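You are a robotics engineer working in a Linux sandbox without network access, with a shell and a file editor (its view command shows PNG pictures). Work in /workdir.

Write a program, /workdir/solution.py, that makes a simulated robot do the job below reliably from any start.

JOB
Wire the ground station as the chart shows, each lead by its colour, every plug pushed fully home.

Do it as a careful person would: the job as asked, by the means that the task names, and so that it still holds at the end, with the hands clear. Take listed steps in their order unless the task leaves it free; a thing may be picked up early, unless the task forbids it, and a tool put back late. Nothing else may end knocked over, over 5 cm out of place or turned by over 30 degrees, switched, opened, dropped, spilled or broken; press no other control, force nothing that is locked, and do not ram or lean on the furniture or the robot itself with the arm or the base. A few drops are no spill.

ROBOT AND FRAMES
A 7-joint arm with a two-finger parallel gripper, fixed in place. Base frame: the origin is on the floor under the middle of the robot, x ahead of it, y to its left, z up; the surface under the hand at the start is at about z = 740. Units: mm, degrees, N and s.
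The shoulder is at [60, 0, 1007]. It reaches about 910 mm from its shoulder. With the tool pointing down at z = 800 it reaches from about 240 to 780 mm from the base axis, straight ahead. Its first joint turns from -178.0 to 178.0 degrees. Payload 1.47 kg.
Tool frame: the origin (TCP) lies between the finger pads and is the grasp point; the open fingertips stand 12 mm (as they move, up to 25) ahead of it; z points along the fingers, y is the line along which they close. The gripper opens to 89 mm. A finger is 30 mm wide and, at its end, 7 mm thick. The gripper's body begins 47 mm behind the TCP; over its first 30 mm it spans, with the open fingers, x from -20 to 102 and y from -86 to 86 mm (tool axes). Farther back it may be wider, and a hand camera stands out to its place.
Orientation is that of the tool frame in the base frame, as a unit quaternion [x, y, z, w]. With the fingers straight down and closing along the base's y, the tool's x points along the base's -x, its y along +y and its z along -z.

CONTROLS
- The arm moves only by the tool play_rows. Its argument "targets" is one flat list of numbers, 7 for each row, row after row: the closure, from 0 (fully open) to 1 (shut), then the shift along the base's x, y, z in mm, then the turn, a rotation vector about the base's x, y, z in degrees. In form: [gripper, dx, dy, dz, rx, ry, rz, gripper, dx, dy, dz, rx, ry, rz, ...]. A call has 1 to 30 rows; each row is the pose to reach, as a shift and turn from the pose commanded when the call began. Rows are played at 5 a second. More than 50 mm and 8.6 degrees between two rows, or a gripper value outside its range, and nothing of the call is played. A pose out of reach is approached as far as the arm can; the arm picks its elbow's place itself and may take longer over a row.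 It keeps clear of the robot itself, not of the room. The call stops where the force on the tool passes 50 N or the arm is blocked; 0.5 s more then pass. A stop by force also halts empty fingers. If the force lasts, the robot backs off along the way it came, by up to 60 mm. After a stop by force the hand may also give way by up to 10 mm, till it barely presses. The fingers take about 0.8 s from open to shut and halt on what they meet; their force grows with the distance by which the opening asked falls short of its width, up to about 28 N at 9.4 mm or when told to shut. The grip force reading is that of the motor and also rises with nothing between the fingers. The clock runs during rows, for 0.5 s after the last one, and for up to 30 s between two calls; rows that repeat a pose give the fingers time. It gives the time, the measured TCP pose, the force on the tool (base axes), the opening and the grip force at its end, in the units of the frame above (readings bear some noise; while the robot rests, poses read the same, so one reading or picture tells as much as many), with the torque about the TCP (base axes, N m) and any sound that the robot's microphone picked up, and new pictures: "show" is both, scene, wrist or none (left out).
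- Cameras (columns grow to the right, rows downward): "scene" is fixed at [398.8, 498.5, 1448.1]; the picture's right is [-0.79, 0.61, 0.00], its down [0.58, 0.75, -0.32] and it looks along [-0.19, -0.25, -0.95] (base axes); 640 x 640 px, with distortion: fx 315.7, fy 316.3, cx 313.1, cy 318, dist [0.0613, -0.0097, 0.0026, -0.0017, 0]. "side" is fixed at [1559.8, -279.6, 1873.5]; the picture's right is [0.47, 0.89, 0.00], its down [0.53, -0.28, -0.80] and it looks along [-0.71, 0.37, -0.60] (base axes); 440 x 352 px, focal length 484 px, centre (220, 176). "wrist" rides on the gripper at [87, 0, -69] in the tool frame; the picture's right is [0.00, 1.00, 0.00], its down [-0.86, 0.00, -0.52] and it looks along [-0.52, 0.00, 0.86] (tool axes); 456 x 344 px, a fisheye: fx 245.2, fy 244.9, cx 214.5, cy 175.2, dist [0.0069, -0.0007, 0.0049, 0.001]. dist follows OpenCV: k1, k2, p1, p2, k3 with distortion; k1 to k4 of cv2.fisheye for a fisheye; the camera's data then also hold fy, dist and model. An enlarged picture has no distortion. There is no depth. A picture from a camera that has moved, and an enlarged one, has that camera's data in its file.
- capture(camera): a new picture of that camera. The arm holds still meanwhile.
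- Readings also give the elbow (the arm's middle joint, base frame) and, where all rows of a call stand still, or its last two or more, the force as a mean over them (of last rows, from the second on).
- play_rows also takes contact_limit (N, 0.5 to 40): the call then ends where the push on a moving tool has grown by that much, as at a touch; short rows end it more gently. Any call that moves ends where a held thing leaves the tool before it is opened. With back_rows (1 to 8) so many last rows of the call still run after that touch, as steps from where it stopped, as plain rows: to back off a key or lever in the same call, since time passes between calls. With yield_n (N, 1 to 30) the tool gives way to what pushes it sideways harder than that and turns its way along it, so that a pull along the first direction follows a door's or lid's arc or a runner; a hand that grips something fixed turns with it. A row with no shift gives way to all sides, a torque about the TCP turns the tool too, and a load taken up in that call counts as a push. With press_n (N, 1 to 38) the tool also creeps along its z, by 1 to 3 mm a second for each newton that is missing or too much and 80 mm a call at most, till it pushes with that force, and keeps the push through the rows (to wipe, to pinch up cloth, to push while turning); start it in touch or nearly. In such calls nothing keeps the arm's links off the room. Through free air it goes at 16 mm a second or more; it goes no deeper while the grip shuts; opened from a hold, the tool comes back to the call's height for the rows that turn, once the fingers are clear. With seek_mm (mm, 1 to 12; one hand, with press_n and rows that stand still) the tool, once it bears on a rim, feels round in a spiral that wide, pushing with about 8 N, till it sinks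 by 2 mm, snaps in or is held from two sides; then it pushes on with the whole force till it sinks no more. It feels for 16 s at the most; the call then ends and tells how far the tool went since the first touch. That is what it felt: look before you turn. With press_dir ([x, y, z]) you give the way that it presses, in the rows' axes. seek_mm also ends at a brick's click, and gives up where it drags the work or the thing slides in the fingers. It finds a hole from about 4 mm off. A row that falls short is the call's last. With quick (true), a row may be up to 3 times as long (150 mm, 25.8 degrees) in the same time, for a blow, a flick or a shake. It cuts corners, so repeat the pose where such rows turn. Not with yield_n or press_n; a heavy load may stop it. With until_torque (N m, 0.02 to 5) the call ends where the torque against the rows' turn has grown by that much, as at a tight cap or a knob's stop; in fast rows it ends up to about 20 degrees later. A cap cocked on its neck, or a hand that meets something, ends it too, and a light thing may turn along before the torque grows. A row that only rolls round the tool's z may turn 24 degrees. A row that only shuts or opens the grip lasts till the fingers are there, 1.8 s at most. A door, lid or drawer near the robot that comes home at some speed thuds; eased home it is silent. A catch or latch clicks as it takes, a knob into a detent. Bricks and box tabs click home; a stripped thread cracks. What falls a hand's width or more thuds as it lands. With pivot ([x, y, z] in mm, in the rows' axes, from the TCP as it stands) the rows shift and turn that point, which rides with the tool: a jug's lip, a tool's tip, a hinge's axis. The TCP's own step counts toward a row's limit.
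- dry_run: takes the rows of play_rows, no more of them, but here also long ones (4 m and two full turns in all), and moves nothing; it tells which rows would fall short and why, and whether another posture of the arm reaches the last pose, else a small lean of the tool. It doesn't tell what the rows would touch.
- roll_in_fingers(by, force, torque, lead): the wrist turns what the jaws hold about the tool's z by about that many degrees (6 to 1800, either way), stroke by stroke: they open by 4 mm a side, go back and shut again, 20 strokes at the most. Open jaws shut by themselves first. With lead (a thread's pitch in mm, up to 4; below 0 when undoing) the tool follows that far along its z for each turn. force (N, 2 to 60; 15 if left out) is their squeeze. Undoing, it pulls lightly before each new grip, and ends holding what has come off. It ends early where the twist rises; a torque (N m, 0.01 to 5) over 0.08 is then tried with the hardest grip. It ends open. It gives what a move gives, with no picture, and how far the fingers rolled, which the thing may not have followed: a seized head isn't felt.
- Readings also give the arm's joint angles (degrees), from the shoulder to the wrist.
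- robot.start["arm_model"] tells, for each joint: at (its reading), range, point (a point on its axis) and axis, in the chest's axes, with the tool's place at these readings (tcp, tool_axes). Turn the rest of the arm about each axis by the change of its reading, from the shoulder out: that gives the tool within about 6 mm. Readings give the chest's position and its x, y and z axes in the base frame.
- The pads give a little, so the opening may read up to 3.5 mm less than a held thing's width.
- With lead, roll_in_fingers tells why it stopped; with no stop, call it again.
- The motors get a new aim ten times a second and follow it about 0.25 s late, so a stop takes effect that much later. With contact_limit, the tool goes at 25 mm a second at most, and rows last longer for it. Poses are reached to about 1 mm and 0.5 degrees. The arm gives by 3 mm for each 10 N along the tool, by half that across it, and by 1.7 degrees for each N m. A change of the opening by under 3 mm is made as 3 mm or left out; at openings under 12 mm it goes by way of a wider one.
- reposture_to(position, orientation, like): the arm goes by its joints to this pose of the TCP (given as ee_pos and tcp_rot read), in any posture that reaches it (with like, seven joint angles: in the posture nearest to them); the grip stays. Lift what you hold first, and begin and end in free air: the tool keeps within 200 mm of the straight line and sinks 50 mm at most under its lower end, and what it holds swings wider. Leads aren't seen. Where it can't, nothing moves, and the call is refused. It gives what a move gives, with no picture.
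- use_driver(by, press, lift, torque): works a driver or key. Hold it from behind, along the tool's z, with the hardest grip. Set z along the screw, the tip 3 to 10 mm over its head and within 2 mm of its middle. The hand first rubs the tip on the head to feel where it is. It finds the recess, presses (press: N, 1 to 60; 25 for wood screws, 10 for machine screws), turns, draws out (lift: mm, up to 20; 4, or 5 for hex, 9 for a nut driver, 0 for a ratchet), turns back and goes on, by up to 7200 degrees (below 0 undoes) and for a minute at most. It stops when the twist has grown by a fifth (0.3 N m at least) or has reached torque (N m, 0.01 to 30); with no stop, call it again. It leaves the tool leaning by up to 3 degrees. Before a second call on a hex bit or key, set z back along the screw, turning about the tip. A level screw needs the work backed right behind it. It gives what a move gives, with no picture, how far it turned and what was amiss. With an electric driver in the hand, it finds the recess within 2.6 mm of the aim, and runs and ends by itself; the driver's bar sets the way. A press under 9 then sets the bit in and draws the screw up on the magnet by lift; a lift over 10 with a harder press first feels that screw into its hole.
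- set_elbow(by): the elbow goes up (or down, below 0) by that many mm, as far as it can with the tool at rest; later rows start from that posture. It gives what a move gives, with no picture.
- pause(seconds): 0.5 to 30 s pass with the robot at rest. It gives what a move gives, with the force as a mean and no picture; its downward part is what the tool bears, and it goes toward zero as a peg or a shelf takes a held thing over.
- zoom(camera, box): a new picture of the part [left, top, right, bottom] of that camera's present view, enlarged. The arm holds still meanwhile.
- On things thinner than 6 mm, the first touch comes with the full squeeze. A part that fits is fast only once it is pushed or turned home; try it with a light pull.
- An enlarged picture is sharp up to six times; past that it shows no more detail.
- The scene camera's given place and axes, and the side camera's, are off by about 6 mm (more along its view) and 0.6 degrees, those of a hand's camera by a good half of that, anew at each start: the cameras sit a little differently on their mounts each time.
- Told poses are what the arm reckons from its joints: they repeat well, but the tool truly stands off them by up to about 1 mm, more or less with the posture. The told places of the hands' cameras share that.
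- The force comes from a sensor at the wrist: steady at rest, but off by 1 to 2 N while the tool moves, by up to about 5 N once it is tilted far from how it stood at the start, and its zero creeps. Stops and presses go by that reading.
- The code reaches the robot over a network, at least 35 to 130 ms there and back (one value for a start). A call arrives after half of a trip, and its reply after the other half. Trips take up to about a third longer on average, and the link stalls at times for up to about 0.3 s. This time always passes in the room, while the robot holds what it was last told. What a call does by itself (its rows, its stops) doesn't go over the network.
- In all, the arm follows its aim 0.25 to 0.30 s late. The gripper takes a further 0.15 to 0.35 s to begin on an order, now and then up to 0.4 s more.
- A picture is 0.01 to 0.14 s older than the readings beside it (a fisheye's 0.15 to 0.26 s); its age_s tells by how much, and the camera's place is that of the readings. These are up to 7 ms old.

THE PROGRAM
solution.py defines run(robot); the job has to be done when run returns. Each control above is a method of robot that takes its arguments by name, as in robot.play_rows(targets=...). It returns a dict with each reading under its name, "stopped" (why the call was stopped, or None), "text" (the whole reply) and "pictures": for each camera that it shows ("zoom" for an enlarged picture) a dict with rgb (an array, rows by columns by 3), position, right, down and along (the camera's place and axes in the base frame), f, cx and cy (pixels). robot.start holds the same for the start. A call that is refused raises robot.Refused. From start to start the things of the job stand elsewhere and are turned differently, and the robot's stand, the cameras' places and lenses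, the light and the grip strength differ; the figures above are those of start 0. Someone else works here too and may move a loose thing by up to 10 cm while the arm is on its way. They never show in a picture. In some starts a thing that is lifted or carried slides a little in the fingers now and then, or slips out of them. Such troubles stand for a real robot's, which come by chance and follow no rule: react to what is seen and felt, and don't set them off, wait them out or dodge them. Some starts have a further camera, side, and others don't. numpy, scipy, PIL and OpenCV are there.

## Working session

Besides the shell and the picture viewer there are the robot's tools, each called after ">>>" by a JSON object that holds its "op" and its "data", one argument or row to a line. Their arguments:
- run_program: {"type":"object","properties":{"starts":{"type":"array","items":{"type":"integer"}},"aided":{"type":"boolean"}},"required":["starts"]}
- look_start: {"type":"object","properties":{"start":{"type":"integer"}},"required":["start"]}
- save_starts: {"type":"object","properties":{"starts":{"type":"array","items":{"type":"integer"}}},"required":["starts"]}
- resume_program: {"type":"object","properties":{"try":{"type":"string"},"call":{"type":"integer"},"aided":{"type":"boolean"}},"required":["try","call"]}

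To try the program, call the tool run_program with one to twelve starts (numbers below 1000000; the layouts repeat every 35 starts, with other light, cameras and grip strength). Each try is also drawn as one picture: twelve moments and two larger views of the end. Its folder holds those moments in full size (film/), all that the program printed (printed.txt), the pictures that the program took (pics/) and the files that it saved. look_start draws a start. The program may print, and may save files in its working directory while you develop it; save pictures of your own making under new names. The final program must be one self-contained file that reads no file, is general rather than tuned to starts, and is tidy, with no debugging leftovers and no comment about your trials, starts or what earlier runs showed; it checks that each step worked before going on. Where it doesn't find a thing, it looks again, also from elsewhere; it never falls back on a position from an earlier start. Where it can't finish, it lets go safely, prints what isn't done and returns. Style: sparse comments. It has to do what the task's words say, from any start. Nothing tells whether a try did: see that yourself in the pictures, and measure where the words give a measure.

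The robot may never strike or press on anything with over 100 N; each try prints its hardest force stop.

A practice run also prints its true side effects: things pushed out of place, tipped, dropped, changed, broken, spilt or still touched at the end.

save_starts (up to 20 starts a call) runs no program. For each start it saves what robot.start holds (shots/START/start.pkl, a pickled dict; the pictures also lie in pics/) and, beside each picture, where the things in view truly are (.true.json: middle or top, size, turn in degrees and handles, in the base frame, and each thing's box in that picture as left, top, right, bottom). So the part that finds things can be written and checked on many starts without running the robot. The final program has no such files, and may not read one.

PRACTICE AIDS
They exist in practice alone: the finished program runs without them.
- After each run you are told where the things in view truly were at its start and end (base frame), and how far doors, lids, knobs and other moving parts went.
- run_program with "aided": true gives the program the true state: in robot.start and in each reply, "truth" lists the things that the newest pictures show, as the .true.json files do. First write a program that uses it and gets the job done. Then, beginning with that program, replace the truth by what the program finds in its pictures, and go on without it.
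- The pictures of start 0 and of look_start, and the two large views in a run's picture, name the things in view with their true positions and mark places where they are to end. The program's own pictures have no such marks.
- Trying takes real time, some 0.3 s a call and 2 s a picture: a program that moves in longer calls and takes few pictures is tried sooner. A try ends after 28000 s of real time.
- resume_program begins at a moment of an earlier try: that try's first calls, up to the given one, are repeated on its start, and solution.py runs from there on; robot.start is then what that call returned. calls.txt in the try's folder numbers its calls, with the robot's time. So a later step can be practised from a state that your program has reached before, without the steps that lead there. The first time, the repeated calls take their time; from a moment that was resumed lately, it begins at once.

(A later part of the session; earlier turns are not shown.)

```bash
cd /workdir && cat src/30_arm.py src/40_station.py
```

```text
def finger_tip(opening):
    """How far the fingertips stand ahead of the TCP."""
    return np.sqrt(55.0 ** 2 - (opening / 2 - 9.0) ** 2) - 30.0


def hand_points(opening):
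    """Points on the outside of the hand and its camera, in the tool frame."""
    gap, tip = opening / 2, finger_tip(opening)
    side = [(x, gap + y, tip - z) for x in (-15, 0, 15) for y, z in ((0, 0), (7, 0), (7, 12), (7, 25), (7, 40))]
    side += [(x, gap + y, tip - z) for x in (-8, 8)
             for y, z in ((14, 10), (14, 25), (18, 45), (29, 54), (40, 62), (51, 70), (47, 84))]
    side += [(x * a, y * b, z) for x, y, z in ((22, 52, -47), (27, 53, -72), (31, 52, -98), (34, 50, -124), (37, 47, -150))
             for a, b in ((-1, 0), (1, 0), (-1, 0.5), (1, 0.5), (-0.8, 1), (0.8, 1), (0, 1))]
    side += [(38 * np.cos(a), 38 * np.sin(a), -180) for a in np.linspace(0, np.pi, 5)] + [(0, 53, -165)]
    side += [(x, 14, z) for x, z in ((-56, -84), (-56, -102), (-56, -121), (97, -67), (109, -88), (87, -101), (74, -80))]
    side = np.array(side, float)
    return np.vstack([side, side * [1, -1, 1]])


def segment_distance(points, a, b):
    t = np.clip((points - a) @ (b - a) / ((b - a) @ (b - a)), 0, 1)
    return np.linalg.norm(points - a - t[..., None] * (b - a), axis=-1)


class Planner:
    """Chooses postures, and ways between them, that keep off the station, the table and the robot itself."""

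    MAST = np.array([[-80.0, 190.0, 700.0], [-95.0, 180.0, 1900.0]])

    def __init__(self, start):
        self.kin, self.station, self.dice = Kinematics(start), None, np.random.default_rng(0)
        self.hand = hand_points(READY_OPENING)
        self.column = np.array([self.kin.shoulder * [1, 1, 0], self.kin.shoulder])

    def gaps(self, q):
        """Free room in mm: round the hand, round the links, and between the arm and the robot's own body."""
        elbow, wrist, tcp, R = self.kin.forward(q)
        hand = tcp[..., None, :] + self.hand[::2] @ np.swapaxes(R, -1, -2)
        neck = tcp - 235 * R[..., 2]
        links = np.stack([neck, wrist, 0.7 * wrist + 0.3 * elbow, 0.35 * wrist + 0.65 * elbow, elbow], -2)
        hand_gap, link_gap = hand[..., 2].min(-1) - TABLE - 30, links[..., 2].min(-1) - TABLE - 65
        if self.station:
            hand_gap = np.minimum(hand_gap, self.station.distance(hand).min(-1))
            link_gap = np.minimum(link_gap, self.station.distance(links).min(-1) - 62)
        upper = (elbow + self.kin.shoulder)[..., None, :] / 2
        own = np.minimum.reduce([
            segment_distance(hand, *self.column).min(-1) - 70,
            segment_distance(links[..., :2, :], *self.column).min(-1) - 125,
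            segment_distance(np.concatenate([links, upper], -2), *self.MAST).min(-1) - 105])
        return hand_gap, link_gap, own

    def strain(self, q):
        """How awkward postures are, by their joints alone."""
        spare = np.minimum(q - self.kin.limits[:, 0], self.kin.limits[:, 1] - q)
        spare[..., 3] = np.minimum(1.7 * (self.kin.limits[3, 1] - q[..., 3]), q[..., 3] - 30)
        low_elbow = np.maximum(self.kin.shoulder[2] + 250 - self.kin.forward(q)[0][..., 2], 0)
        low_elbow *= ramp(q[..., 3], 60, 130) + 0.3
        return (6 * (ramp(spare, 25, 0) ** 2).sum(-1) + (low_elbow / 90) ** 2
                + (q[..., 2] / 80) ** 4 + (q[..., 2] / 120) ** 2 + (q[..., 4] / 170) ** 2)

    def postures(self, p, R, count=24):
        """Good postures for a pose with their costs, the best first."""
        q = self.kin.postures(p, R)
        cost = self.strain(q)
        keep = spread(q, cost, 2 * count)
        q, cost = q[keep], cost[keep]
        _, links, own = self.gaps(q)
        cost = cost + 4 * ramp(own, 35, 0) ** 2 + 3 * ramp(links, 30, 0) ** 2 + 99 * ((own < 0) | (links < 0))
        order = np.argsort(cost)[:count]
        order = order[cost[order] < 12]
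        return q[order], cost[order]

    def way_cost(self, a, b, load=None):
        """Cost of straight moves of the joints from postures a to postures b; infinite where they won't do."""
        a, b = np.broadcast_arrays(a, b)
        steps = int(np.clip(np.abs(b - a).max(initial=0) / 9, 7, 22))
        t = np.linspace(0, 1, steps)[:, None]
        q = a[:, None] + t * (b - a)[:, None]
        _, _, tcp, R = self.kin.forward(q)
        stray = np.linalg.norm(tcp - tcp[:, :1] - t * (tcp[:, -1:] - tcp[:, :1]), axis=-1).max(1)
        sink = np.minimum(tcp[:, 0, 2], tcp[:, -1, 2]) - tcp[..., 2].min(1)
        ok = (stray < 185) & (sink < 45)
        if load:
            ok &= load.allows(tcp, R) & (stray < 90)
        for gap, margin in zip(self.gaps(q[ok]), (25, 15, 10)):
            need = np.minimum(margin, gap[:, :1] - 2 + 150 * t[:, 0]), gap[:, -1:] - 2 + 150 * (1 - t[:, 0])
            stray[ok] += np.where((gap >= np.minimum(*need)).all(1), 0, np.inf)
        return np.where(ok, stray / 100 + np.linalg.norm((b - a) * [1, 1, 1, 1, 0.7, 0.7, 0.5], axis=1) / 120, np.inf)

    def routes(self, q, goals, costs, load=None):
        """Lists of postures that lead from q to one of the goals: straight ones first, then by way of others."""
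        direct = costs + self.way_cost(q[None], goals, load)
        for i in np.argsort(direct)[:4]:
            if direct[i] < costs.min() + 5:
                yield [goals[i]]
        for stops in (1, 1, 2, 2, 3, 3, 4):
            pick = self.dice.integers(min(len(goals), 12), size=700)
            t = np.linspace(0, 1, stops + 2)[:, None]
            detour = self.dice.normal(size=(len(pick), 1, 7)) + 0.4 * self.dice.normal(size=(len(pick), stops + 2, 7))
            detour *= self.dice.uniform(2, 12 if load else 35, (len(pick), 1, 1)) * np.sin(np.pi * t)
            paths = np.clip(q + t * (goals[pick] - q)[:, None] + detour, *self.kin.limits.T)
            room = np.min(self.gaps(paths[:, 1:-1]), 0).min(1)
            total = costs[pick] + np.where(room > 25, 3 * ramp(room, 70, 25), np.inf) + self.strain(paths[:, 1:-1]).mean(1) / 3
            for k in range(stops + 1):
                alive = np.argsort(total)[:min(np.isfinite(total).sum(), 250)]
                paths, total = paths[alive], total[alive] + self.way_cost(paths[alive, k], paths[alive, k + 1], load)
            for i in np.argsort(total)[:min(np.isfinite(total).sum(), 3)]:
                yield list(paths[i, 1:])


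def spread(q, cost, count):
    """The cheapest postures that differ from one another."""
    free, chosen = cost < 12, []
    while free.any() and len(chosen) < count:
        chosen.append(np.flatnonzero(free)[cost[free].argmin()])
        free &= np.abs(q - q[chosen[-1]]).max(1) > 12
    return np.array(chosen, int)


class Arm:
    """The robot's controls, in absolute poses."""

    def __init__(self, robot):
        self.robot, self.planner = robot, Planner(robot.start)
        self.closure, self.fix, self.sounds = 0.0, np.zeros(6), ""
        self.note(robot.start)
        self.lens = View(robot.start["pictures"]["wrist"])
        self.eye = (self.lens.place - self.p) @ self.R
        self.eye_axes = self.lens.axes @ self.R

    def note(self, reply):
        self.p = np.array(reply["ee_pos"], float)
        self.R = Rot.from_quat(reply["tcp_rot"]).as_matrix()
        self.q = np.array(reply["joint angles"], float)
        self.opening, self.stopped = reply["opening"], reply["stopped"]
        self.force = np.array(reply.get("mean force", reply["wrist_force"]), float)
        self.sounds += str(reply.get("heard", ""))

    def rows(self, p, R, step, rest):
        shift, spin = np.asarray(p, float) - self.p, Rot.from_matrix(R @ self.R.T).as_rotvec(degrees=True)
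        n = int(np.clip(np.ceil(max(np.linalg.norm(shift) / step, np.linalg.norm(spin) / 7)), 1, 30 - rest))
        return [float(x) for k in range(1, n + rest + 1)
                for x in (self.closure, *(shift * min(k, n) / n), *(spin * min(k, n) / n))]

    def line(self, p, R=None, step=20.0, rest=1, **options):
        """A straight move. Tells whether it ran to its end."""
        self.note(self.robot.play_rows(targets=self.rows(p, self.R if R is None else R, step, rest), **options))
        return not self.stopped and np.linalg.norm(self.p - p) < 3

    def nudge(self, shift):
        """A short step, after which the force is read at rest."""
        self.line(self.p + shift, rest=3)

    def reaches(self, *poses):
        """Whether straight moves would get through these poses."""
        rows = [x for p, R in poses for x in self.rows(p, R, np.inf, 0)[-7:]]
        return "fall short" not in self.robot.dry_run(targets=rows)["text"]

    def grip(self, opening, rest=2):
        self.closure = float(1 - opening / FULL_OPENING)
        self.line(self.p, rest=rest)

    def travel(self, p, R, goals=None, load=None):
        """Go through free air to a pose, in a posture of the planner's choice."""
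        goals, costs = self.planner.postures(p, R) if goals is None else goals
        for _ in range(3 if len(goals) else 0):
            start = self.q
            for route in self.planner.routes(start, goals, costs, load):
                poses = [self.planner.kin.forward(q)[2:] for q in route[:-1]] + [(p, R)]
                if all(self.reposture(*pose, q) for pose, q in zip(poses, route)):
                    return
                if np.abs(self.q - start).max() > 2:
                    break
            else:
                break
        raise Trouble("no way to the pose")

    def reposture(self, p, R, like):
        try:
            self.note(self.robot.reposture_to(position=[float(x) for x in p], like=like.tolist(),
                                              orientation=Rot.from_matrix(R).as_quat().tolist()))
        except self.robot.Refused:
            return False
        if self.stopped:
            raise Trouble(self.stopped)
        return np.linalg.norm(self.p - p) < 5

    def pixels(self, points, p, R):
        """Where the hand's camera would see points with the tool at a pose."""
        return self.lens.pixels(((points - p) @ R - self.eye) @ self.eye_axes.T)

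    def aim(self, points, eye, heading=None):
        """Bring the hand's camera to eye, turned so that it sees the points clear of the fingers."""
        options = []
        width = self.lens.rgb.shape[1]
        for angles in itertools.product(range(0, 360, 15), range(-60, 61, 10), range(-30, 31, 15)):
            R = tool_axes(*angles)
            p = eye - R @ self.eye
            u, v = self.pixels(points, p, R).T
            if u.min() > 12 and u.max() < width - 30 and v.min() > 10 and v.max() < 190:
                off = 0 if heading is None else wrap(angles[0] - heading)
                options.append(((off / 25) ** 2 + (angles[1] / 45) ** 2 + (angles[2] / 25) ** 2, p, R))
        ranked = []
        for cost, p, R in sorted(options, key=lambda o: o[0]):
            if len(ranked) == 40:
                break
            hand = p + self.planner.hand @ R.T
            if hand[:, 2].min() > TABLE + 55 and (not self.planner.station or self.planner.station.distance(hand).min() > 30):
                goals, costs = self.planner.postures(p, R, 12)
                if len(goals):
                    ranked.append((cost + (costs + np.linalg.norm(goals - self.q, axis=1) / 130).min(), p, R))
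        for _, p, R in sorted(ranked, key=lambda o: o[0])[:4]:
            try:
                return self.travel(p, R)
            except Trouble:
                continue
        raise Trouble("no place to look from")

    def in_tool_frame(self, view):
        return View(dict(view.picture, position=self.eye, **dict(zip(("right", "down", "along"), self.eye_axes))), self.fix)

    def look(self, points=None):
        """A picture from the hand's camera, enlarged round the points if there are any."""
        if points is None:
            return View(self.robot.capture(camera="wrist")["pictures"]["wrist"], self.fix)
        uv, size = self.pixels(points, self.p, self.R), np.array(self.lens.rgb.shape[1::-1])
        half = np.maximum((uv.max(0) - uv.min(0)) / 2, 38)
        middle = np.clip((uv.max(0) + uv.min(0)) / 2, 38, size - 38)
        box = [*np.maximum(middle - half, 0), *np.minimum(middle + half, size)]
        return View(self.robot.zoom(camera="wrist", box=[int(x) for x in box])["pictures"]["zoom"], self.fix)


def spot_station(views):
    """A rough place of the station, from its blue receiver and green recorder; None if they don't show."""
    step, reach = 6.0, np.arange(-900, 900, 6.0)
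    grid = sheet([0, 0, TABLE + 70], [1, 0, 0], [0, 1, 0], reach, reach)
    blue, green = np.zeros((2, *grid.shape[:2]), np.float32)
    for view in views:
        r, g, b = balanced(view.rgb).transpose(2, 0, 1)
        top = np.maximum.reduce([r, g, b]) + 0.05
        blue += view.sample(ramp((b - np.maximum(1.3 * r, g)) / top, 0.12, 0.22), grid)
        green += view.sample(ramp((g - np.maximum(r, b)) / top, 0.08, 0.18), grid)
    kernel = sheet([0, 0, TABLE], [step, 0, 0], [0, step, 0], np.arange(-44, 45), np.arange(-44, 45))
    best, found = 0.35, None
    for facing in range(0, 360, 2):
        around, score = Station(0, 0, facing).local(kernel)[..., :2], grid @ level(facing) > 200
        for image, device in ((blue, "receiver"), (green, "recorder")):
            low, high = np.array(DEVICES[device])[:, :2]
            inside = ((around > low) & (around < high)).all(-1).astype(np.float32)
            score = score * np.sqrt(np.abs(cv2.filter2D(image, -1, inside / inside.sum(), borderType=cv2.BORDER_CONSTANT)))
        if score.max() > best:
            best, found = score.max(), Station(*grid.reshape(-1, 3)[score.argmax(), :2], facing)
    return found


def ring_response(grey, radius, scale):
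    """How much a thin bright ring stands out, all the way round, at each pixel."""
    half = int((radius + 2.5) * scale)
    y, x = np.mgrid[-half:half + 1, -half:half + 1] / scale
    r, angle = np.hypot(x, y), np.arctan2(y, x)
    parts = []
    for a in np.arange(8) * np.pi / 4:
        sector = np.maximum(np.cos(angle - a) - 0.8, 0)
        bands = [sector * np.exp(-0.5 * ((r - radius - d) / 0.3) ** 2) for d in (0, -1.0, 1.1)]
        ring, inner, outer = (cv2.filter2D(grey, -1, (b / b.sum()).astype(np.float32)) for b in bands)
        parts.append((ring - np.maximum(inner, outer) + 0.25 * (ring - inner)) / (ring + 10))
    return np.sort(parts, 0)[:5].mean(0)


def find_rings(view, station, sockets, slack):
    """Pixels of the rings of one device's sockets, sought within slack of where they are thought to be."""
    scale, xs = 5, np.array([SOCKETS[s][2] for s in sockets])
    pad = int(slack) + 14
    grid = station.base(sheet([xs[0], 0, SOCKET_HEIGHT], [1 / scale, 0, 0], [0, 0, -1 / scale],
                              np.arange(-pad * scale, (xs[-1] - xs[0] + pad) * scale), np.arange(-pad * scale, pad * scale)))
    grey = view.sample(cv2.GaussianBlur(view.rgb.astype(np.float32).mean(2), (0, 0), 0.5), grid)
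    maps = {av: ring_response(grey, 2.25 if av else 3.25, scale) for av in set(map(is_av, sockets))}
    loose = {av: ndimage.maximum_filter(np.sqrt(np.maximum(m, 0)), 13) for av, m in maps.items()}
    shifts = np.arange(-int(slack * scale), int(slack * scale) + 1)
    best = (-1.0,)
    for stretch in np.linspace(-slack, slack, 7) / 250 + 1:
        columns = np.round(((xs - xs.mean()) * stretch + xs.mean() - xs[0] + pad) * scale).astype(int)
        score = sum(loose[is_av(s)][np.ix_(shifts + pad * scale, shifts + c)] for s, c in zip(sockets, columns))
        score = ndimage.uniform_filter(score, 5)
        row, column = np.unravel_index(score.argmax(), score.shape)
        best = max(best, (score.max(), shifts[row] + pad * scale, tuple(columns + shifts[column])))
    found = {}
    for s, column in zip(sockets, best[2]):
        window = np.s_[best[1] - 10:best[1] + 11, column - 10:column + 11]
        response = maps[is_av(s)][window]
        if response.max() > 0.03:
            weight = np.maximum(response - 0.6 * response.max(), 0)
            found[s] = view.project((grid[window] * weight[..., None]).sum((0, 1)) / weight.sum())
    return found


def fit_station(sightings, rough):
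    """The station's place and the camera's mount that best explain the rings, with each ring's miss in mm."""
    def misses(x):
        station, out = Station(*x[:3]), []
        for picture, rings in sightings:
            view = View(picture, x[3:])
            for s, uv in rings.items():
                depth = (station.socket(s) - view.place) @ view.axes[2]
                out.append((view.project(station.socket(s)) - uv) / view.focal * depth)
        return np.array(out).reshape(-1, 2)

    guess = np.r_[rough.origin[:2], rough.facing, np.zeros(6)]
    doubt = np.array([40, 40, 5, 3, 3, 3, 0.4, 0.4, 0.4])
    x = guess
    for loss in ("soft_l1", "cauchy"):
        x = least_squares(lambda x: np.r_[misses(x).ravel() / 0.5, (x - guess) / doubt], x, loss=loss, f_scale=2.0).x
    return Station(*x[:3]), x[3:], np.linalg.norm(misses(x), axis=1)


def read_chart(view, station):
    """The lead's colour for each socket, from the lines that hang under the chart's terminals; None if unclear."""
    slope = np.array([0, np.sin(np.radians(CHART_LEAN)), np.cos(np.radians(CHART_LEAN))])
    grid = station.base(sheet(CHART_FOOT, [0.5, 0, 0], slope, np.arange(-470, 470), np.arange(60, 170)))
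    image = cv2.blur(view.sample(view.rgb.astype(np.float32), grid), (1, 3))
    paper = cv2.blur(cv2.morphologyEx(image, cv2.MORPH_CLOSE, np.ones((1, 25))), (25, 1)) + 1
    ink = np.clip(image / paper, 0, 1)
    bright = paper.min(2) > 0.6 * np.percentile(paper.min(2), 85)
    names, votes = list(HUES), {}
    for row, lit in zip(ink, bright):
        runs, count = ndimage.label((np.ptp(row, axis=1) > 0.13) & lit)
        if count == len(SOCKETS):
            colours = np.array([row[runs == k + 1].mean(0) for k in range(count)], np.float32)
            off = np.abs(wrap(cv2.cvtColor(colours[None], cv2.COLOR_RGB2HSV)[0, :, :1] - np.repeat([*HUES.values()], 2)))
            lines, slots = linear_sum_assignment(off ** 2)
            if off[lines, slots].max() < 25:
                reading = tuple(names[k // 2] for k in slots)
                votes[reading] = votes.get(reading, 0) + 1
    reading = max(votes, key=votes.get, default=None)
    if reading is None or votes[reading] < max(4, 0.7 * sum(votes.values())):
        return None
    pairs = {name: [s for s, colour in enumerate(reading) if colour == name] for name in names}
    return pairs if all(is_av(a) == is_av(b) for a, b in pairs.values()) else None


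def locate_station(arm):
    views = [View(picture) for picture in arm.robot.start["pictures"].values()]
    bearing = heading_of(arm.p)
    for swing in (0, 45, -45, 90, -90, None):
        station = spot_station(views)
        if station or swing is None:
            break
        spot = 450 * level(bearing + swing)
        arm.aim(np.array([spot + TABLE * UP]), 0.8 * spot + (TABLE + 520) * UP)
        views.append(arm.look())
    if not station:
        raise Trouble("the ground station wasn't found")
    return station


def measure_station(arm, station):
    """Sight all sockets from several sides, which also calibrates the hand's camera."""
    groups = {name: [s for s, socket in enumerate(SOCKETS) if socket[0] == name] for name in DEVICES}
    shots = []
    stands = [(-150, 90, "receiver", "power box"), (-60, 0, "receiver", "power box", "recorder"),
              (130, -90, "power box", "recorder"), (250, -90, "recorder", "monitor"), (260, 150, "recorder", "monitor"),
              (-100, 180, "receiver", "power box"), (300, 0, "recorder", "monitor"), (80, 90, "power box", "recorder")]
    for count, (x, heading, *devices) in enumerate(stands, 1):
        frames = [station.base(corners((SOCKETS[groups[d][0]][2] - 22, 0, 18), (SOCKETS[groups[d][-1]][2] + 22, 0, 62)))
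                  for d in devices]
        arm.planner.station = station
        try:
            arm.aim(np.vstack(frames), station.base([x, -165, 195]), station.facing + heading)
        except Trouble:
            continue
        shots += [(arm.look(frame).picture, groups[d]) for d, frame in zip(devices, frames)]
        if count < 5:
            continue
        fitted, fix = station, np.zeros(6)
        for slack in (22, 4):
            sightings = [(picture, find_rings(View(picture, fix), fitted, group, slack)) for picture, group in shots]
            fitted, fix, misses = fit_station(sightings, station)
        seen = np.array([s for _, rings in sightings for s in rings])[misses < 1.5]
        trace("rings", len(misses), len(seen), np.round(np.median(misses), 2), fitted.origin.round(1), round(fitted.facing, 2), fix.round(2))
        if len(seen) >= 18 and len(set(seen)) == len(SOCKETS):
            arm.planner.station, arm.fix = fitted, fix
            return fitted
    raise Trouble("the sockets weren't found")


def study_chart(arm, station):
    terminals = station.base(corners((-225, 150, 165), (225, 178, 240)))
    for eye in ([0, -130, 400], [50, -90, 440], [-40, -160, 340]):
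        try:
            arm.aim(terminals, station.base(eye))
        except Trouble:
            continue
        pairs = read_chart(arm.look(terminals), station)
        if pairs:
            return pairs
    raise Trouble("the chart couldn't be read")
```

```bash
cd /workdir && cat src/50_plugs.py src/60_grasp.py
```

```text
def body_points():
    """Points on the rounded body of a plug, in its own axes."""
    octant = np.array([unit(d) for d in itertools.product(range(5), repeat=3) if sum(d) == 4])
    return np.vstack([(PLUG_HALF - PLUG_ROUNDING * (1 - octant)) * sign for sign in corners((-1,) * 3, (1,) * 3)])


BODY = body_points()


@dataclass
class Plug:
    """The middle of a plug's body and its axes, x toward the pin, with the view that showed it."""
    colour: str
    centre: np.ndarray
    axes: np.ndarray
    view: View = None

    @property
    def heading(self):
        return heading_of(self.axes[:, 0])

    def patch(self, along, across, height=0.0):
        return sheet(self.centre + height * self.axes[:, 2], self.axes[:, 0], self.axes[:, 1], along, across)

    def outside(self, view, pixels):
        """How far pixels lie outside the body's outline, in mm."""
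        sides = ConvexHull(view.project(self.centre + BODY @ self.axes.T)).equations
        return (pixels @ sides[:, :2].T + sides[:, 2]).max(1) * view.scale(self.centre)


def lying(colour, x, y, heading, view=None):
    return Plug(colour, np.array([x, y, TABLE + PLUG_HALF[2]]), turn(UP, heading), view)


def edge_pixels(image):
    """Where an image passes one half, to a fraction of a pixel."""
    found = []
    for step in np.eye(2, dtype=int):
        a, b = image[:image.shape[0] - step[1], :image.shape[1] - step[0]], image[step[1]:, step[0]:]
        rows, columns = np.nonzero((a > 0.5) != (b > 0.5))
        a, b = a[rows, columns], b[rows, columns]
        found.append(np.column_stack([columns, rows]) + np.outer((0.5 - a) / (b - a), step))
    return np.vstack(found)


def fit_outline(view, edge, pose, guess, doubt, bands):
    """The parameters of pose(...) that lay a plug's outline on the edge pixels, and the misses in mm."""
    x = guess = np.array(guess, float)
    for band in bands:
        near = edge[np.abs(pose(*x).outside(view, edge)) < band]
        near = near[::len(near) // 400 + 1]
        if len(near) < 12:
            return x, np.array([band])
        x = least_squares(lambda x: np.r_[pose(*x).outside(view, near) / (band / 4), (x - guess) / doubt], x,
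                          bounds=(guess - 4 * np.array(doubt), guess + 4 * np.array(doubt)), loss="soft_l1", max_nfev=12).x
    return x, pose(*x).outside(view, near)


def plug_at(view, colour, spot):
    """The plug of this colour that lies at a spot, or None."""
    own = view.colours[colour]
    covered = own + 0.5 * view.others(colour)

    def likeness(plug):
        return (view.sample(covered, plug.patch(np.arange(-13, 14, 2), (-4, -2, 0, 2, 4))).mean()
                - 0.5 * view.sample(own, plug.patch(np.arange(-13, 14, 2), (-11, -9, 9, 11))).mean()
                - 0.3 * view.sample(own, plug.patch((-19, 19), (-5, -4, 4, 5))).mean())

    rough = max((lying(colour, *(spot + shift * level(heading))[:2], heading)
                 for heading in range(0, 180, 12) for shift in range(-12, 13, 4)), key=likeness)
    x, _ = fit_outline(view, edge_pixels(own), lambda *x: lying(colour, *x), [*rough.centre[:2], rough.heading],
                       [5, 5, 12], (5, 2.5))
    ends = [lying(colour, x[0], x[1], x[2] + flip, view) for flip in (0, 180)]
    if likeness(ends[0]) < 0.66:
        return None
    grey = view.rgb.astype(np.float32).mean(2)

    def trailing(plug):
        sleeve = view.sample(grey, plug.patch(np.arange(-23, -17), (-2, 0, 2))).mean()
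        table = np.median(view.sample(grey, plug.patch(np.arange(-30, 30, 3), (-22, -16, 16, 22))))
        return view.sample(own, plug.patch(np.arange(-42, -27), np.arange(-6, 7))).max(0).mean() - 1.5 * sleeve / (table + 1)

    return max(ends, key=trailing)


def find_plugs(view, station, low=(-470, -290), high=(640, 110)):
    """The loose plugs that a view shows within a rectangle of the station's frame."""
    grid = station.base(sheet([0, 0, PLUG_HALF[2]], [1, 0, 0], [0, 1, 0], *map(np.arange, low, high)))
    plugs = []
    for colour, image in view.colours.items():
        fill = cv2.GaussianBlur(view.sample(image, grid), (0, 0), 4)
        peaks = np.argwhere((fill == ndimage.maximum_filter(fill, 25)) & (fill > 0.58))
        spots = grid[tuple(peaks.T)][np.argsort(-fill[tuple(peaks.T)])]
        for spot in spots[~station.hides(view.place, spots)][:8]:
            if all(p.colour != colour or np.linalg.norm(p.centre - spot) > 16 for p in plugs):
                plug = plug_at(view, colour, spot)
                plugs += [plug] if plug else []
    return plugs
TILTS = (10, 19, 28, 37, 47)
TIP, FINGER_HALF, TABLE_GAP = finger_tip(13.0), 15.0, 1.0
HOVER = 65.0


def in_hand(colour, x, z, tilt, y=0.0):
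    """A held plug in the tool frame: it is level when the hand leans back by tilt."""
    return Plug(colour, np.array([x, y, z]), tool_axes(0, tilt).T)


def nominal_hold(colour, tilt):
    """The hold that leaves the front of the body free of the fingers."""
    held = in_hand(colour, -FINGER_HALF, TIP, tilt)
    ahead = 2 * FINGER_HALF * held.axes[0, 0] - PLUG_HALF[0] + 4.5
    return replace(held, centre=held.centre + held.axes @ [ahead, 0, PLUG_HALF[2] - TABLE_GAP])


def seat_pose(station, socket, held):
    """The tool's pose at which the held plug is home."""
    R = turn(UP, station.facing) @ held.axes.T
    return station.socket(socket) - PLUG_HALF[0] * station.inward - R @ held.centre, R


def fits(station, socket, held, margin):
    """Whether the hand stays off the devices while it pushes this plug home."""
    p, R = seat_pose(station, socket, held)
    hand = hand_points(READY_OPENING)
    room = station.distance(p + hand @ R.T)
    return room.min() > min(margin, 2.5) and room[hand[:, 2] < -20].min() > margin


class Grasp:
    """A way to take a lying plug. Its turn against the fingers, if any, goes as they shut."""

    def __init__(self, plug, tilt, roll, skew, shift):
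        self.plug, self.style, self.cost = plug, (tilt, roll, skew, shift), np.inf
        self.held = nominal_hold(plug.colour, tilt)
        self.R = tool_axes(plug.heading + skew, tilt, roll)
        slope, askew = np.tan(np.radians(tilt)), np.radians(min(abs(skew), 180 - abs(skew)))
        front = 2 * FINGER_HALF * self.held.axes[0, 0]
        self.span = PLUG_HALF[0] - 4.5 - front + np.array([-12 * slope, min(12 / slope, front)])
        self.opening = 13 / np.cos(askew) + np.ptp(self.span) * np.tan(askew) + 6.5 + abs(roll) / 12
        self.middle = plug.centre + (self.span.mean() + shift) * plug.axes[:, 0]
        self.up = self.R @ self.held.axes[:, 2]
        self.p = self.middle - self.R @ (self.held.centre + self.span.mean() * self.held.axes[:, 0])
        hand = hand_points(self.opening) @ self.R.T
        self.p += (TABLE + TABLE_GAP - self.p[2] - hand[:, 2].min()) / self.up[2] * self.up
        self.hand = self.p + hand

    @property
    def hover(self):
        return self.p + HOVER * self.up

    def clutter(self):
        """The area of other leads under the fingers and between them, in square centimetres."""
        half, others = np.ptp(self.span) / 2 + 1, self.plug.view.others(self.plug.colour)
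        ground = lying(self.plug.colour, *self.middle[:2], self.plug.heading + self.style[2])
        across = np.arange(-self.opening / 2 - 7, self.opening / 2 + 7.5)
        seen = [self.plug.view.sample(others, ground.patch(np.arange(-half, half), across, height)) for height in (-4, 4)]
        return (np.mean(seen, 0) * (1 + ramp(np.abs(across), 12, 8))[:, None]).sum() / 100

    def room(self, station):
        return station.distance(self.hand + np.multiply.outer([0, 20, 45], self.up)[:, None]).min()


def plan_grasp(arm, plug, socket, failed=()):
    """The best way to take a plug, or None. One that doesn't suit the socket serves to move it first."""
    station, options = arm.planner.station, []
    suited = [t for t in TILTS if fits(station, socket, nominal_hold(plug.colour, t), 6)]
    for tilt, roll, skew, shift in itertools.product(TILTS, (0, 8, -8, 16, -16, 26, -26),
                                                     (0, 12, -12, 24, -24, 36, -36, 180), (0, 12, 22, -8, -17)):
        rough = tilt not in suited or abs(roll) > 8 or abs(skew) > 24 or shift != 0
        cost = tilt / 30 + (roll / 9) ** 2 / 2 + (min(abs(skew), 180 - abs(skew)) / 14) ** 2 / 2 + abs(shift) / 20 + 4 * rough
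        options.append((cost + 3 * sum(np.abs(np.subtract(f, (tilt, roll, skew, shift))).sum() < 15 for f in failed),
                        (tilt, roll, skew, shift)))
    best = None
    for cost, style in sorted(options):
        if best and cost >= best.cost:
            break
        grasp = Grasp(plug, *style)
        room = grasp.room(station)
        if room < 3:
            continue
        cost += ramp(room, 8, 3) + 4 * min(grasp.clutter(), 2.5)
        if best and cost >= best.cost:
            continue
        strains = [arm.planner.postures(p, grasp.R, 4)[1] for p in (grasp.p, grasp.hover)]
        if all(map(len, strains)):
            grasp.cost = cost + max(s[0] for s in strains) / 3
            best = min(best or grasp, grasp, key=lambda g: g.cost)
    return best


def hold_marks(view, held, pin_radius):
    """Picture rows of a held plug's front, the foot of its pin, its back and the end of its sleeve."""
    body = view.project(held.centre + BODY @ held.axes.T)[:, 1]
    half = PLUG_HALF[0]
    points = np.array([[half, 0, pin_radius], [-half, 0, 4.2], [-half - SLEEVE, 0, 2.5]])
    pin, collar, tail = view.project(held.centre + points @ held.axes.T)[:, 1]
    return np.array([body.min(), max(pin, body.min()), min(collar, body.max()), tail])


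def seen_marks(view, expected):
    """The same rows as the picture shows them, NaN where it doesn't."""
    along, across = np.arange(45, -50, -0.05), np.arange(-9, 9.1, 0.25)
    grid = expected.patch(along, across)
    image, rows = view.sample(view.colours[expected.colour], grid), view.project(grid[len(across) // 2])[:, 1]
    middle = np.average(across, weights=image[:, np.abs(along) < 14].sum(1) + 1e-6)
    profiles = ndimage.median_filter([image.sum(0) / 16, image[np.abs(across - middle) < 1.1].mean(0)], (1, 9)) > 0.5
    runs = [[s[0] for s in ndimage.find_objects(ndimage.label(profile)[0])] for profile in profiles]
    body = max(runs[1], key=lambda run: run.stop - run.start, default=None)
    if body is None or body.stop - body.start < 300 or body.stop == len(along):
        return np.full(4, np.nan)
    front = [rows[run.start] for run in runs[0] if body.start - 300 < run.start <= body.start + 20 < run.stop]
    tail = [rows[run.start] for run in runs[1] if 60 < run.start - body.stop < 320 and run.stop - run.start > 40]
    return np.array([(front + [np.nan])[0], rows[body.start], rows[body.stop], (tail + [np.nan])[0]])


def measure_hold(arm, expected, socket):
    """The held plug in the tool frame, as the hand's camera shows it; None if the fingers don't hold it well."""
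    if abs(arm.opening - 2 * PLUG_HALF[1]) > 0.7:
        return None
    frame = expected.centre + corners((-34, -14, -8), (28, 14, 8)) @ expected.axes.T
    view = arm.in_tool_frame(arm.look(arm.p + frame @ arm.R.T))
    seen, radius = seen_marks(view, expected), 1.4 if is_av(socket) else 2.35
    valid, scale = np.isfinite(seen), view.scale(expected.centre)
    if valid.sum() < 2:
        return None

    def pose(x):
        return Plug(expected.colour, expected.centre + expected.axes @ [x[0], 0, x[1]], expected.axes @ turn([0, -1, 0], x[2]))

    def misses(x):
        return (hold_marks(view, pose(x), radius) - seen)[valid] * scale

    x = least_squares(lambda x: np.r_[misses(x) / 0.15, x / [3, 1, 3]], np.zeros(3), loss="soft_l1",
                      bounds=([-25, -12, -40], [25, 12, 40])).x
    trace("hold", x, misses(x), "raw", misses(np.zeros(3)))
    keep("hold", expected=expected, x=x, socket=socket)
    return pose(x) if np.abs(misses(x)).max() < 1.5 else None
```

```bash
cd /workdir && cat src/65_order.py src/70_job.py debug.py lib.py sl.sh ortho.py
```

```text
@dataclass
class End:
    """One end of a lead, seen from above in the station's frame: its socket, its middle, and where its pin points."""
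    socket: int
    place: np.ndarray = None
    way: np.ndarray = None

    @property
    def loose(self):
        return self.place is not None

    @property
    def tail(self):
        """Where the cable leaves the plug, and in which direction."""
        place, way = (self.place, self.way) if self.loose else ([SOCKETS[self.socket][2], -PLUG_HALF[0]], [0, 1])
        return place - np.multiply(way, PLUG_HALF[0] + SLEEVE), np.negative(way)


class Lay:
    """How a lead lies, or is expected to lie."""

    def __init__(self, *ends):
        self.ends = ends
        self.plugged = [end.socket for end in ends if not end.loose]
        (a, out), (b, back) = (end.tail for end in ends)
        t = np.linspace(0, 1, 45)[:, None]
        curves = [(1 - t) ** 3 * a + 3 * t * (1 - t) * ((1 - t) * (a + bow * out) + t * (b + bow * back)) + t ** 3 * b
                  for bow in range(40, 300, 15)]
        self.curve = min(curves, key=lambda c: abs(np.linalg.norm(np.diff(c, axis=0), axis=1).sum() - LEAD_LENGTH))

    @cached_property
    def sequels(self):
        """For each loose end, how the lead will lie once that end is plugged in and has dragged the other along."""
        lays = {}
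        for end, other in (self.ends, self.ends[::-1]):
            if end.loose:
                seated = End(end.socket)
                if other.loose:
                    pull = max(np.linalg.norm(seated.tail[0] - other.place) - LEAD_LENGTH + 23, 0)
                    toward = unit((end.place + seated.tail[0] - [0, 80]) / 2 - other.place)
                    other = replace(other, place=other.place + pull * toward)
                lays[end.socket] = end, Lay(seated, other)
        return lays

    def own_trouble(self, socket):
        """Trouble in store when one end is plugged in: it lies close to a device, or the lead is left slack."""
        end, after = self.sequels[socket]
        x, y = end.place
        slack = sum(max(LEAD_LENGTH - 40 - np.linalg.norm(e.place - after.ends[0].tail[0]), 0) for e in after.ends if e.loose)
        return (-240 < x < 460) * (3 * ramp(y, -45, -25) + 8 * ramp(y, -25, -12)) + (slack / 70) ** 2

    @cache
    def trouble_from(self, other, socket):
        """Trouble that another lead makes: its plugs stand over this end, or its cable lies on it or may be caught."""
        end, _ = self.sequels[socket]
        gap = np.linalg.norm(other.curve - end.place + 3 * end.way, axis=1).min()
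        if not other.plugged:
            return 2 * ramp(gap, 22, 10) * bool(self.plugged)
        over = max(ramp(abs(end.place[0] - SOCKETS[s][2]), 65, 35) for s in other.plugged) * ramp(end.place[1], -90, -60)
        moving = self.curve[np.linalg.norm(self.curve - end.place, axis=1) < (330 if self.plugged else 220)]
        caught = distance.cdist(moving, other.curve).min() < 9
        return 10 * over + 5 * ramp(gap, 50, 15) + caught * (0.6 if len(other.plugged) == 2 else 2.5) + 0.5 * (len(other.plugged) == 1)


def advance(lays, lay, socket):
    return tuple(lay.sequels[socket][1] if other is lay else other for other in lays)


def step_trouble(lays, lay, socket):
    return lay.own_trouble(socket) + sum(lay.trouble_from(other, socket) for other in lays if other is not lay)


def trouble_ahead(lays, known):
    """The least trouble with which all leads can be plugged in from here on."""
    key = tuple(tuple(lay.plugged) for lay in lays)
    if key not in known:
        known[key] = min((step_trouble(lays, lay, socket) + trouble_ahead(advance(lays, lay, socket), known)
                          for lay in lays for socket in lay.sequels), default=0)
    return known[key]
class Carry:
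    """What a held plug allows on its way: no pull on a lead whose other end is plugged in, and no needless turns."""

    def __init__(self, arm, held, anchor):
        self.tail = held.centre - (PLUG_HALF[0] + SLEEVE) * held.axes[:, 0]
        self.anchor = anchor
        if anchor is not None:
            self.length = max(np.linalg.norm(arm.p + arm.R @ self.tail - anchor) + 6, LEAD_LENGTH - 40)

    def allows(self, tcp, R):
        tail = tcp + R @ self.tail
        swing = np.abs(wrap(np.diff(heading_of(R[..., 1]), axis=1))).sum(1)
        ok = (swing < 215) & (tail[..., 2].min(1) > np.minimum(tail[:, [0, -1], 2].min(1), TABLE + 55) - 12)
        if self.anchor is not None:
            ok &= np.linalg.norm(tail - self.anchor, axis=-1).max(1) < self.length
        return ok


class Job:
    def __init__(self, arm, station, pairs):
        self.arm, self.station, self.pairs = arm, station, pairs
        self.views, self.failures = [], []

    def open_sockets(self, colour):
        return [s for s in self.pairs[colour] if s not in self.station.filled]

    def anchor(self, colour):
        """Where the lead leaves its plugged end, if it has one."""
        for socket in set(self.pairs[colour]) & self.station.filled:
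            return self.station.socket(socket) - (2 * PLUG_HALF[0] + SLEEVE) * self.station.inward

    def survey(self):
        """The loose plugs, each from the view that is most nearly above it."""
        self.views = []
        for x in sorted((-150, 290), key=lambda x: abs(x - self.station.local(self.arm.p)[0])):
            self.arm.aim(self.station.base(corners((x - 200, -240, 0), (x + 200, -10, 0))),
                         self.station.base([x, -130, 340]))
            self.views.append(self.arm.look())
        plugs = []
        for plug in sorted((p for view in self.views for p in find_plugs(view, self.station)),
                           key=lambda p: np.linalg.norm(p.centre - p.view.place)):
            same = [p for p in plugs if p.colour == plug.colour]
            if len(same) < len(self.open_sockets(plug.colour)) and all(np.linalg.norm(p.centre - plug.centre) > 25 for p in same):
                plugs.append(plug)
        return plugs

    def failed_at(self, plug):
        return [g.style for g in self.failures if g.plug.colour == plug.colour and np.linalg.norm(g.plug.centre - plug.centre) < 20]

    def choose(self, plugs):
        """The plug to take next, with its socket and grasp."""
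        options = []
        for plug in plugs:
            sockets = self.open_sockets(plug.colour)
            socket = sockets[-1 if plug.axes[:, 0] @ self.station.axes[:, 0] > 0 else 0]
            slack = sum(max(LEAD_LENGTH - np.linalg.norm(p.centre - self.station.socket(socket)), 0)
                        for p in plugs if p.colour == plug.colour and p is not plug)
            for cost, grasp in plan_grasps(self.arm, plug, socket, self.failed_at(plug))[:1]:
                options.append((cost + slack / 50 + 2 * (len(sockets) == 1) + len(self.failed_at(plug)), socket, grasp))
                trace("option", plug.colour, self.station.local(plug.centre)[:2].round(), round(wrap(plug.heading - self.station.facing)), socket, grasp.style, round(cost, 1), round(options[-1][0], 1))
        if not options:
            raise Trouble("no loose plug is in sight and in reach")
        return min(options, key=lambda o: o[0])[1:]

    def approach(self, grasp, socket):
        """Hover over the plug and look again, till the grasp is planned on what is there now."""
        arm = self.arm
        for _ in range(4):
            if np.linalg.norm(grasp.hover - arm.p) > 25 or angle_between(grasp.R, arm.R) > 14:
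                arm.travel(grasp.hover, grasp.R)
            old = grasp.plug
            view = arm.look(old.patch((-45, 45), (-45, 45)).reshape(-1, 3))
            middle = self.station.local(old.centre)[:2]
            plugs = [p for p in find_plugs(view, self.station, middle - 40, middle + 40) if p.colour == old.colour]
            if not plugs:
                raise Trouble(f"the {old.colour} plug is no longer there")
            plug = min(plugs, key=lambda p: np.linalg.norm(p.centre - old.centre))
            plans = plan_grasps(arm, plug, socket, self.failed_at(plug))
            if not plans:
                raise Trouble(f"the {old.colour} plug is out of reach")
            grasp = plans[0][1]
            trace("close", plug.colour, (plug.centre - old.centre) @ old.axes, round(wrap(plug.heading - old.heading), 1), grasp.style, round(plans[0][0], 1), "clutter", round(grasp.clutter(), 2))
            if np.linalg.norm(grasp.hover - arm.p) <= 25 and angle_between(grasp.R, arm.R) <= 14:
                break
        else:
            arm.travel(grasp.hover, grasp.R)
        return grasp

    def take(self, grasp, socket):
        """Come down round the plug till the table is felt, shut, and lift."""
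        arm = self.arm
        arm.closure = 1 - grasp.opening / FULL_OPENING
        if not (arm.line(grasp.p + 40 * grasp.up, grasp.R) and arm.reaches(grasp.p - 3 * grasp.up, grasp.R)):
            raise Trouble("the arm doesn't reach the plug")
        arm.line(grasp.p + 18 * grasp.up, grasp.R, contact_limit=4)
        if not arm.stopped:
            arm.line(grasp.p - 4 * grasp.up, grasp.R, step=2.0, rest=0, contact_limit=3)
        high = (arm.p - grasp.p) @ grasp.up + TABLE_GAP
        trace("touch", round(high, 2))
        if high > 7:
            raise Trouble("something is in the way of the fingers")
        arm.line(arm.p + TABLE_GAP * grasp.up, grasp.R)
        arm.grip(0)
        if trace: measure_hold(arm, grasp.held, socket)
        arm.line(arm.p + 50 * grasp.up, step=12)

    def lay_down(self, held):
        """Put the held plug on a free part of the table, where it can be taken well."""
        arm, station = self.arm, self.station
        now = Plug(held.colour, arm.p + arm.R @ held.centre, arm.R @ held.axes)
        anchor, options = self.anchor(held.colour), []
        here = station.local(now.centre)
        for x, y, swing in itertools.product(here[0] + np.arange(-120, 121, 15), range(-205, -80, 10), (0, 25, -25)):
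            plug = lying(held.colour, *station.base([x, y, 0])[:2], now.heading + swing)
            if not -330 < x < 470 or anchor is not None and np.linalg.norm(plug.centre - anchor) > LEAD_LENGTH:
                continue
            view = min(self.views, key=lambda v: np.linalg.norm(v.place - plug.centre))
            clutter = view.sample(view.others(held.colour), plug.patch(np.arange(-32, 30, 2), np.arange(-24, 25, 2), -4)).sum() / 25
            far = max(np.linalg.norm(plug.centre - arm.planner.kin.shoulder) - 680, 0)
            options.append((3 * clutter + np.linalg.norm((plug.centre - now.centre)[:2]) / 50 + abs(swing) / 25 + far / 30, plug))
        for _, plug in sorted(options, key=lambda o: o[0])[:30]:
            R = plug.axes @ held.axes.T
            p = plug.centre - R @ held.centre
            if station.distance(p + arm.planner.hand @ R.T).min() < 12 or not len(arm.planner.postures(p, R, 2)[0]):
                continue
            try:
                arm.travel(p + 45 * UP, R, load=Carry(arm, held, anchor))
            except Trouble:
                continue
            trace("lay down at", station.local(plug.centre))
            break
        self.let_go()

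    def let_go(self):
        """Lower the hand till it touches, open it and rise."""
        arm = self.arm
        lowest = (arm.p + hand_points(arm.opening) @ arm.R.T)[:, 2].min() - TABLE
        arm.line(arm.p - (lowest + 2) * UP, step=5, rest=0, contact_limit=2.5)
        arm.line(arm.p + 1.5 * UP)
        self.withdraw()

    def withdraw(self, away=np.zeros(3)):
        self.arm.grip(READY_OPENING + 2, rest=3)
        self.arm.line(self.arm.p + 20 * UP + 0.2 * away, step=10, rest=0)
        self.arm.line(self.arm.p + 45 * UP + 0.8 * away)

    def push_home(self, socket, held):
        arm, inward = self.arm, self.station.inward
        seat, R = seat_pose(self.station, socket, held)
        pin = pin_length(socket)
        arm.line(seat - (pin + 10) * inward + 6 * UP, R, step=10, rest=0, contact_limit=6)
        for offset in SEARCH:
            start = seat - (pin + 3) * inward + self.station.axes @ [offset[0], 0, offset[1]]
            arm.line(start, R, step=5, rest=3)
            zero = arm.force
            arm.sounds = ""
            arm.line(start + 8 * inward, R, step=1.5, rest=0, contact_limit=4)
            for _ in range(25):
                force = (arm.force - zero) @ self.station.axes
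                left = (seat - arm.p) @ inward
                trace("push", offset, "left %.1f" % left, force, (arm.p - seat) @ self.station.axes, arm.sounds)
                if "snap" in arm.sounds or -force[1] > 42 or left < -5 or (left > pin - 2.5 and -force[1] > 9):
                    break
                arm.nudge(self.station.axes @ [0.06 * force[0], 2.0, 0.06 * force[2]])
            if left < pin - 2.5:
                break
        home = "snap" in arm.sounds
        if home:
            arm.nudge(1.0 * inward)
        arm.nudge(0.13 * (arm.force - zero))
        if not home:
            arm.line(seat - (pin + 10) * inward, R, step=3)
            arm.line(arm.p - 20 * inward + 30 * UP)
        return home

    def connect(self, socket, grasp):
        arm, station = self.arm, self.station
        self.take(grasp, socket)
        held = measure_hold(arm, grasp.held, socket) if abs(grasp.style[2]) < 90 else None
        if held and fits(station, socket, held, 1.5):
            seat, R = seat_pose(station, socket, held)
            arm.travel(seat - (pin_length(socket) + 30) * station.inward + 30 * UP, R, load=Carry(arm, held, self.anchor(held.colour)))
            held = measure_hold(arm, held, socket)
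            if held and fits(station, socket, held, 1.5) and self.push_home(socket, held):
                station.filled.add(socket)
                self.withdraw(-25 * station.inward)
                return True
        if arm.opening > 3:
            self.lay_down(held or grasp.held)
        return False

    def wire(self):
        for _ in range(30):
            if len(self.station.filled) == len(SOCKETS):
                return
            grasp = None
            try:
                socket, grasp = self.choose(self.survey())
                trace("=== next", grasp.plug.colour, socket)
                grasp = self.approach(grasp, socket)
                if self.connect(socket, grasp):
                    continue
            except Trouble as trouble:
                trace("TROUBLE", trouble)
                if self.arm.closure == 1:
                    self.let_go()
                else:
                    self.arm.line(self.arm.p + 50 * UP)
            self.arm.grip(READY_OPENING)
            self.failures += [grasp] if grasp else []


SEARCH = [(0, 0), (0, 1.8), (0, -1.8), (1.8, 0), (-1.8, 0), (0, 3.6), (0, -3.6), (1.8, 2), (-1.8, 2), (1.8, -2), (-1.8, -2)]


def run(robot):
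    arm = Arm(robot)
    arm.grip(READY_OPENING)
    station = measure_station(arm, locate_station(arm))
    job = Job(arm, station, study_chart(arm, station))
    job.wire()
    job.survey()
    print("filled", sorted(station.filled))


import pickle as _pk, time as _time, traceback as _tb
_LOG = []
_ARM = [None]
def trace(*a):
    print('   .', *a)
def keep(tag, **kw):
    kw = {k: ({a: b for a, b in vars(v).items() if a in ('centre', 'axes', 'colour', 'place')} if isinstance(v, (View, Plug)) else v) for k, v in kw.items()}
    _LOG.append((tag, kw))
class _Spy:
    def __init__(s, r): s._r = r; s.start = r.start; s.Refused = r.Refused; s.n = 0; s.clock = 0
    def __getattr__(s, name):
        f = getattr(s._r, name)
        def call(**kw):
            try: rep = f(**kw)
            except s._r.Refused as e:
                print('      refused', name, str(e)[:80], np.round(kw.get('position', [])), np.round(kw.get('like', []))); raise
            s.n += 1; s.clock = rep.get('clock', s.clock)
            if name == 'reposture_to': print('      #%d %.0fs rp' % (s.n, s.clock), rep['ee_pos'], np.round(rep['joint angles']).astype(int), 'dq %.0f' % np.abs(np.array(rep['joint angles']) - kw['like']).max(), rep['stopped'] or '', rep.get('heard', ''))
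            if name == 'play_rows': print('      #%d %.0fs rows' % (s.n, s.clock), rep['ee_pos'], rep.get('mean force', rep['wrist_force']), rep['opening'], (rep['stopped'] or '')[:60], rep.get('heard', ''), rep.get('the tool went since the first touch', ''))
            if name == 'dry_run' and 'short' in rep['text']: print('      dry', rep['text'][:120])
            if name in ('capture', 'zoom'):
                a = _ARM[0]
                keep('pic', n=s.n, pic=list(rep['pictures'].values())[0], p=a.p, R=a.R, fix=a.fix, opening=a.opening, truth=rep.get('truth'),
                     station=a.planner.station and (*a.planner.station.origin[:2], a.planner.station.facing, set(a.planner.station.filled)))
            return rep
        return call
_init = Arm.__init__
def _spy_init(self, robot):
    _ARM[0] = self; _init(self, robot)
Arm.__init__ = _spy_init
_run = run
def run(robot):
    t = _time.time(); c = _time.process_time()
    np.set_printoptions(precision=2, suppress=True, linewidth=200)
    spy = _Spy(robot)
    try: _run(spy)
    finally:
        _pk.dump(_LOG, open('log.pkl', 'wb'))
        print('real %.0f s, cpu %.0f s, sim %.0f s' % (_time.time() - t, _time.process_time() - c, spy.clock))
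import glob,pickle,numpy as np,cv2
def load():
    g={}
    exec(''.join(open(f).read()+'\n\n' for f in sorted(glob.glob('/workdir/src/*.py'))),g)
    return g
#!/bin/bash
# compact log
grep -v " rows \| option \| rp \| push " $1/printed.txt | grep -v "^ *File\|^    [a-z~^]" | cut -c1-150 | uniq -c | sed 's/^ *1  *//' 
import sys; sys.path.insert(0,'/workdir')
from lib import *; from mont import mont
G=load(); globals().update({k:v for k,v in G.items() if not k.startswith('__')})
def orthos(run,sc=0.62):
    L=[e for t,e in pickle.load(open(f'{run}/log.pkl','rb')) if t=='pic' and e['pic'].get('model')=='fisheye' and e['station']]
    out=[];lab=[]; prev=None; k=0
    while k<len(L):
        grp=[L[k]]; k+=1
        if k<len(L) and L[k]['n']-grp[0]['n']<=4: grp.append(L[k]); k+=1
        e=grp[0]; st=Station(*e['station'][:3])
        g=st.base(sheet([0,0,5],[1,0,0],[0,1,0],np.arange(-430,560,1/sc),np.arange(40,-290,-1/sc)))
        vs=[View(e['pic'],e['fix']) for e in grp]
        d=np.array([np.linalg.norm(g-v.place,axis=-1) for v in vs]).argmin(0)
        im=sum(v.sample(v.rgb,g)*(d==i)[...,None] for i,v in enumerate(vs)).astype(np.uint8)
        if len(vs)<2: continue
        if prev is not None and (np.abs(cv2.blur(prev,(5,5)).astype(int)-cv2.blur(im,(5,5))).max(2)>25).mean()<0.002: continue
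        prev=im; out.append(im[...,::-1].copy()); lab.append('#%d %s'%(e['n'],''.join(map(str,sorted(e['station'][3])))))
    return out,lab
if __name__=='__main__':
    out,lab=orthos(sys.argv[1]); a=int(sys.argv[2]) if len(sys.argv)>2 else 0; b=int(sys.argv[3]) if len(sys.argv)>3 else 21
    cv2.imwrite('tmp/m.png',mont(out[a:b],3,lab[a:b]))
```

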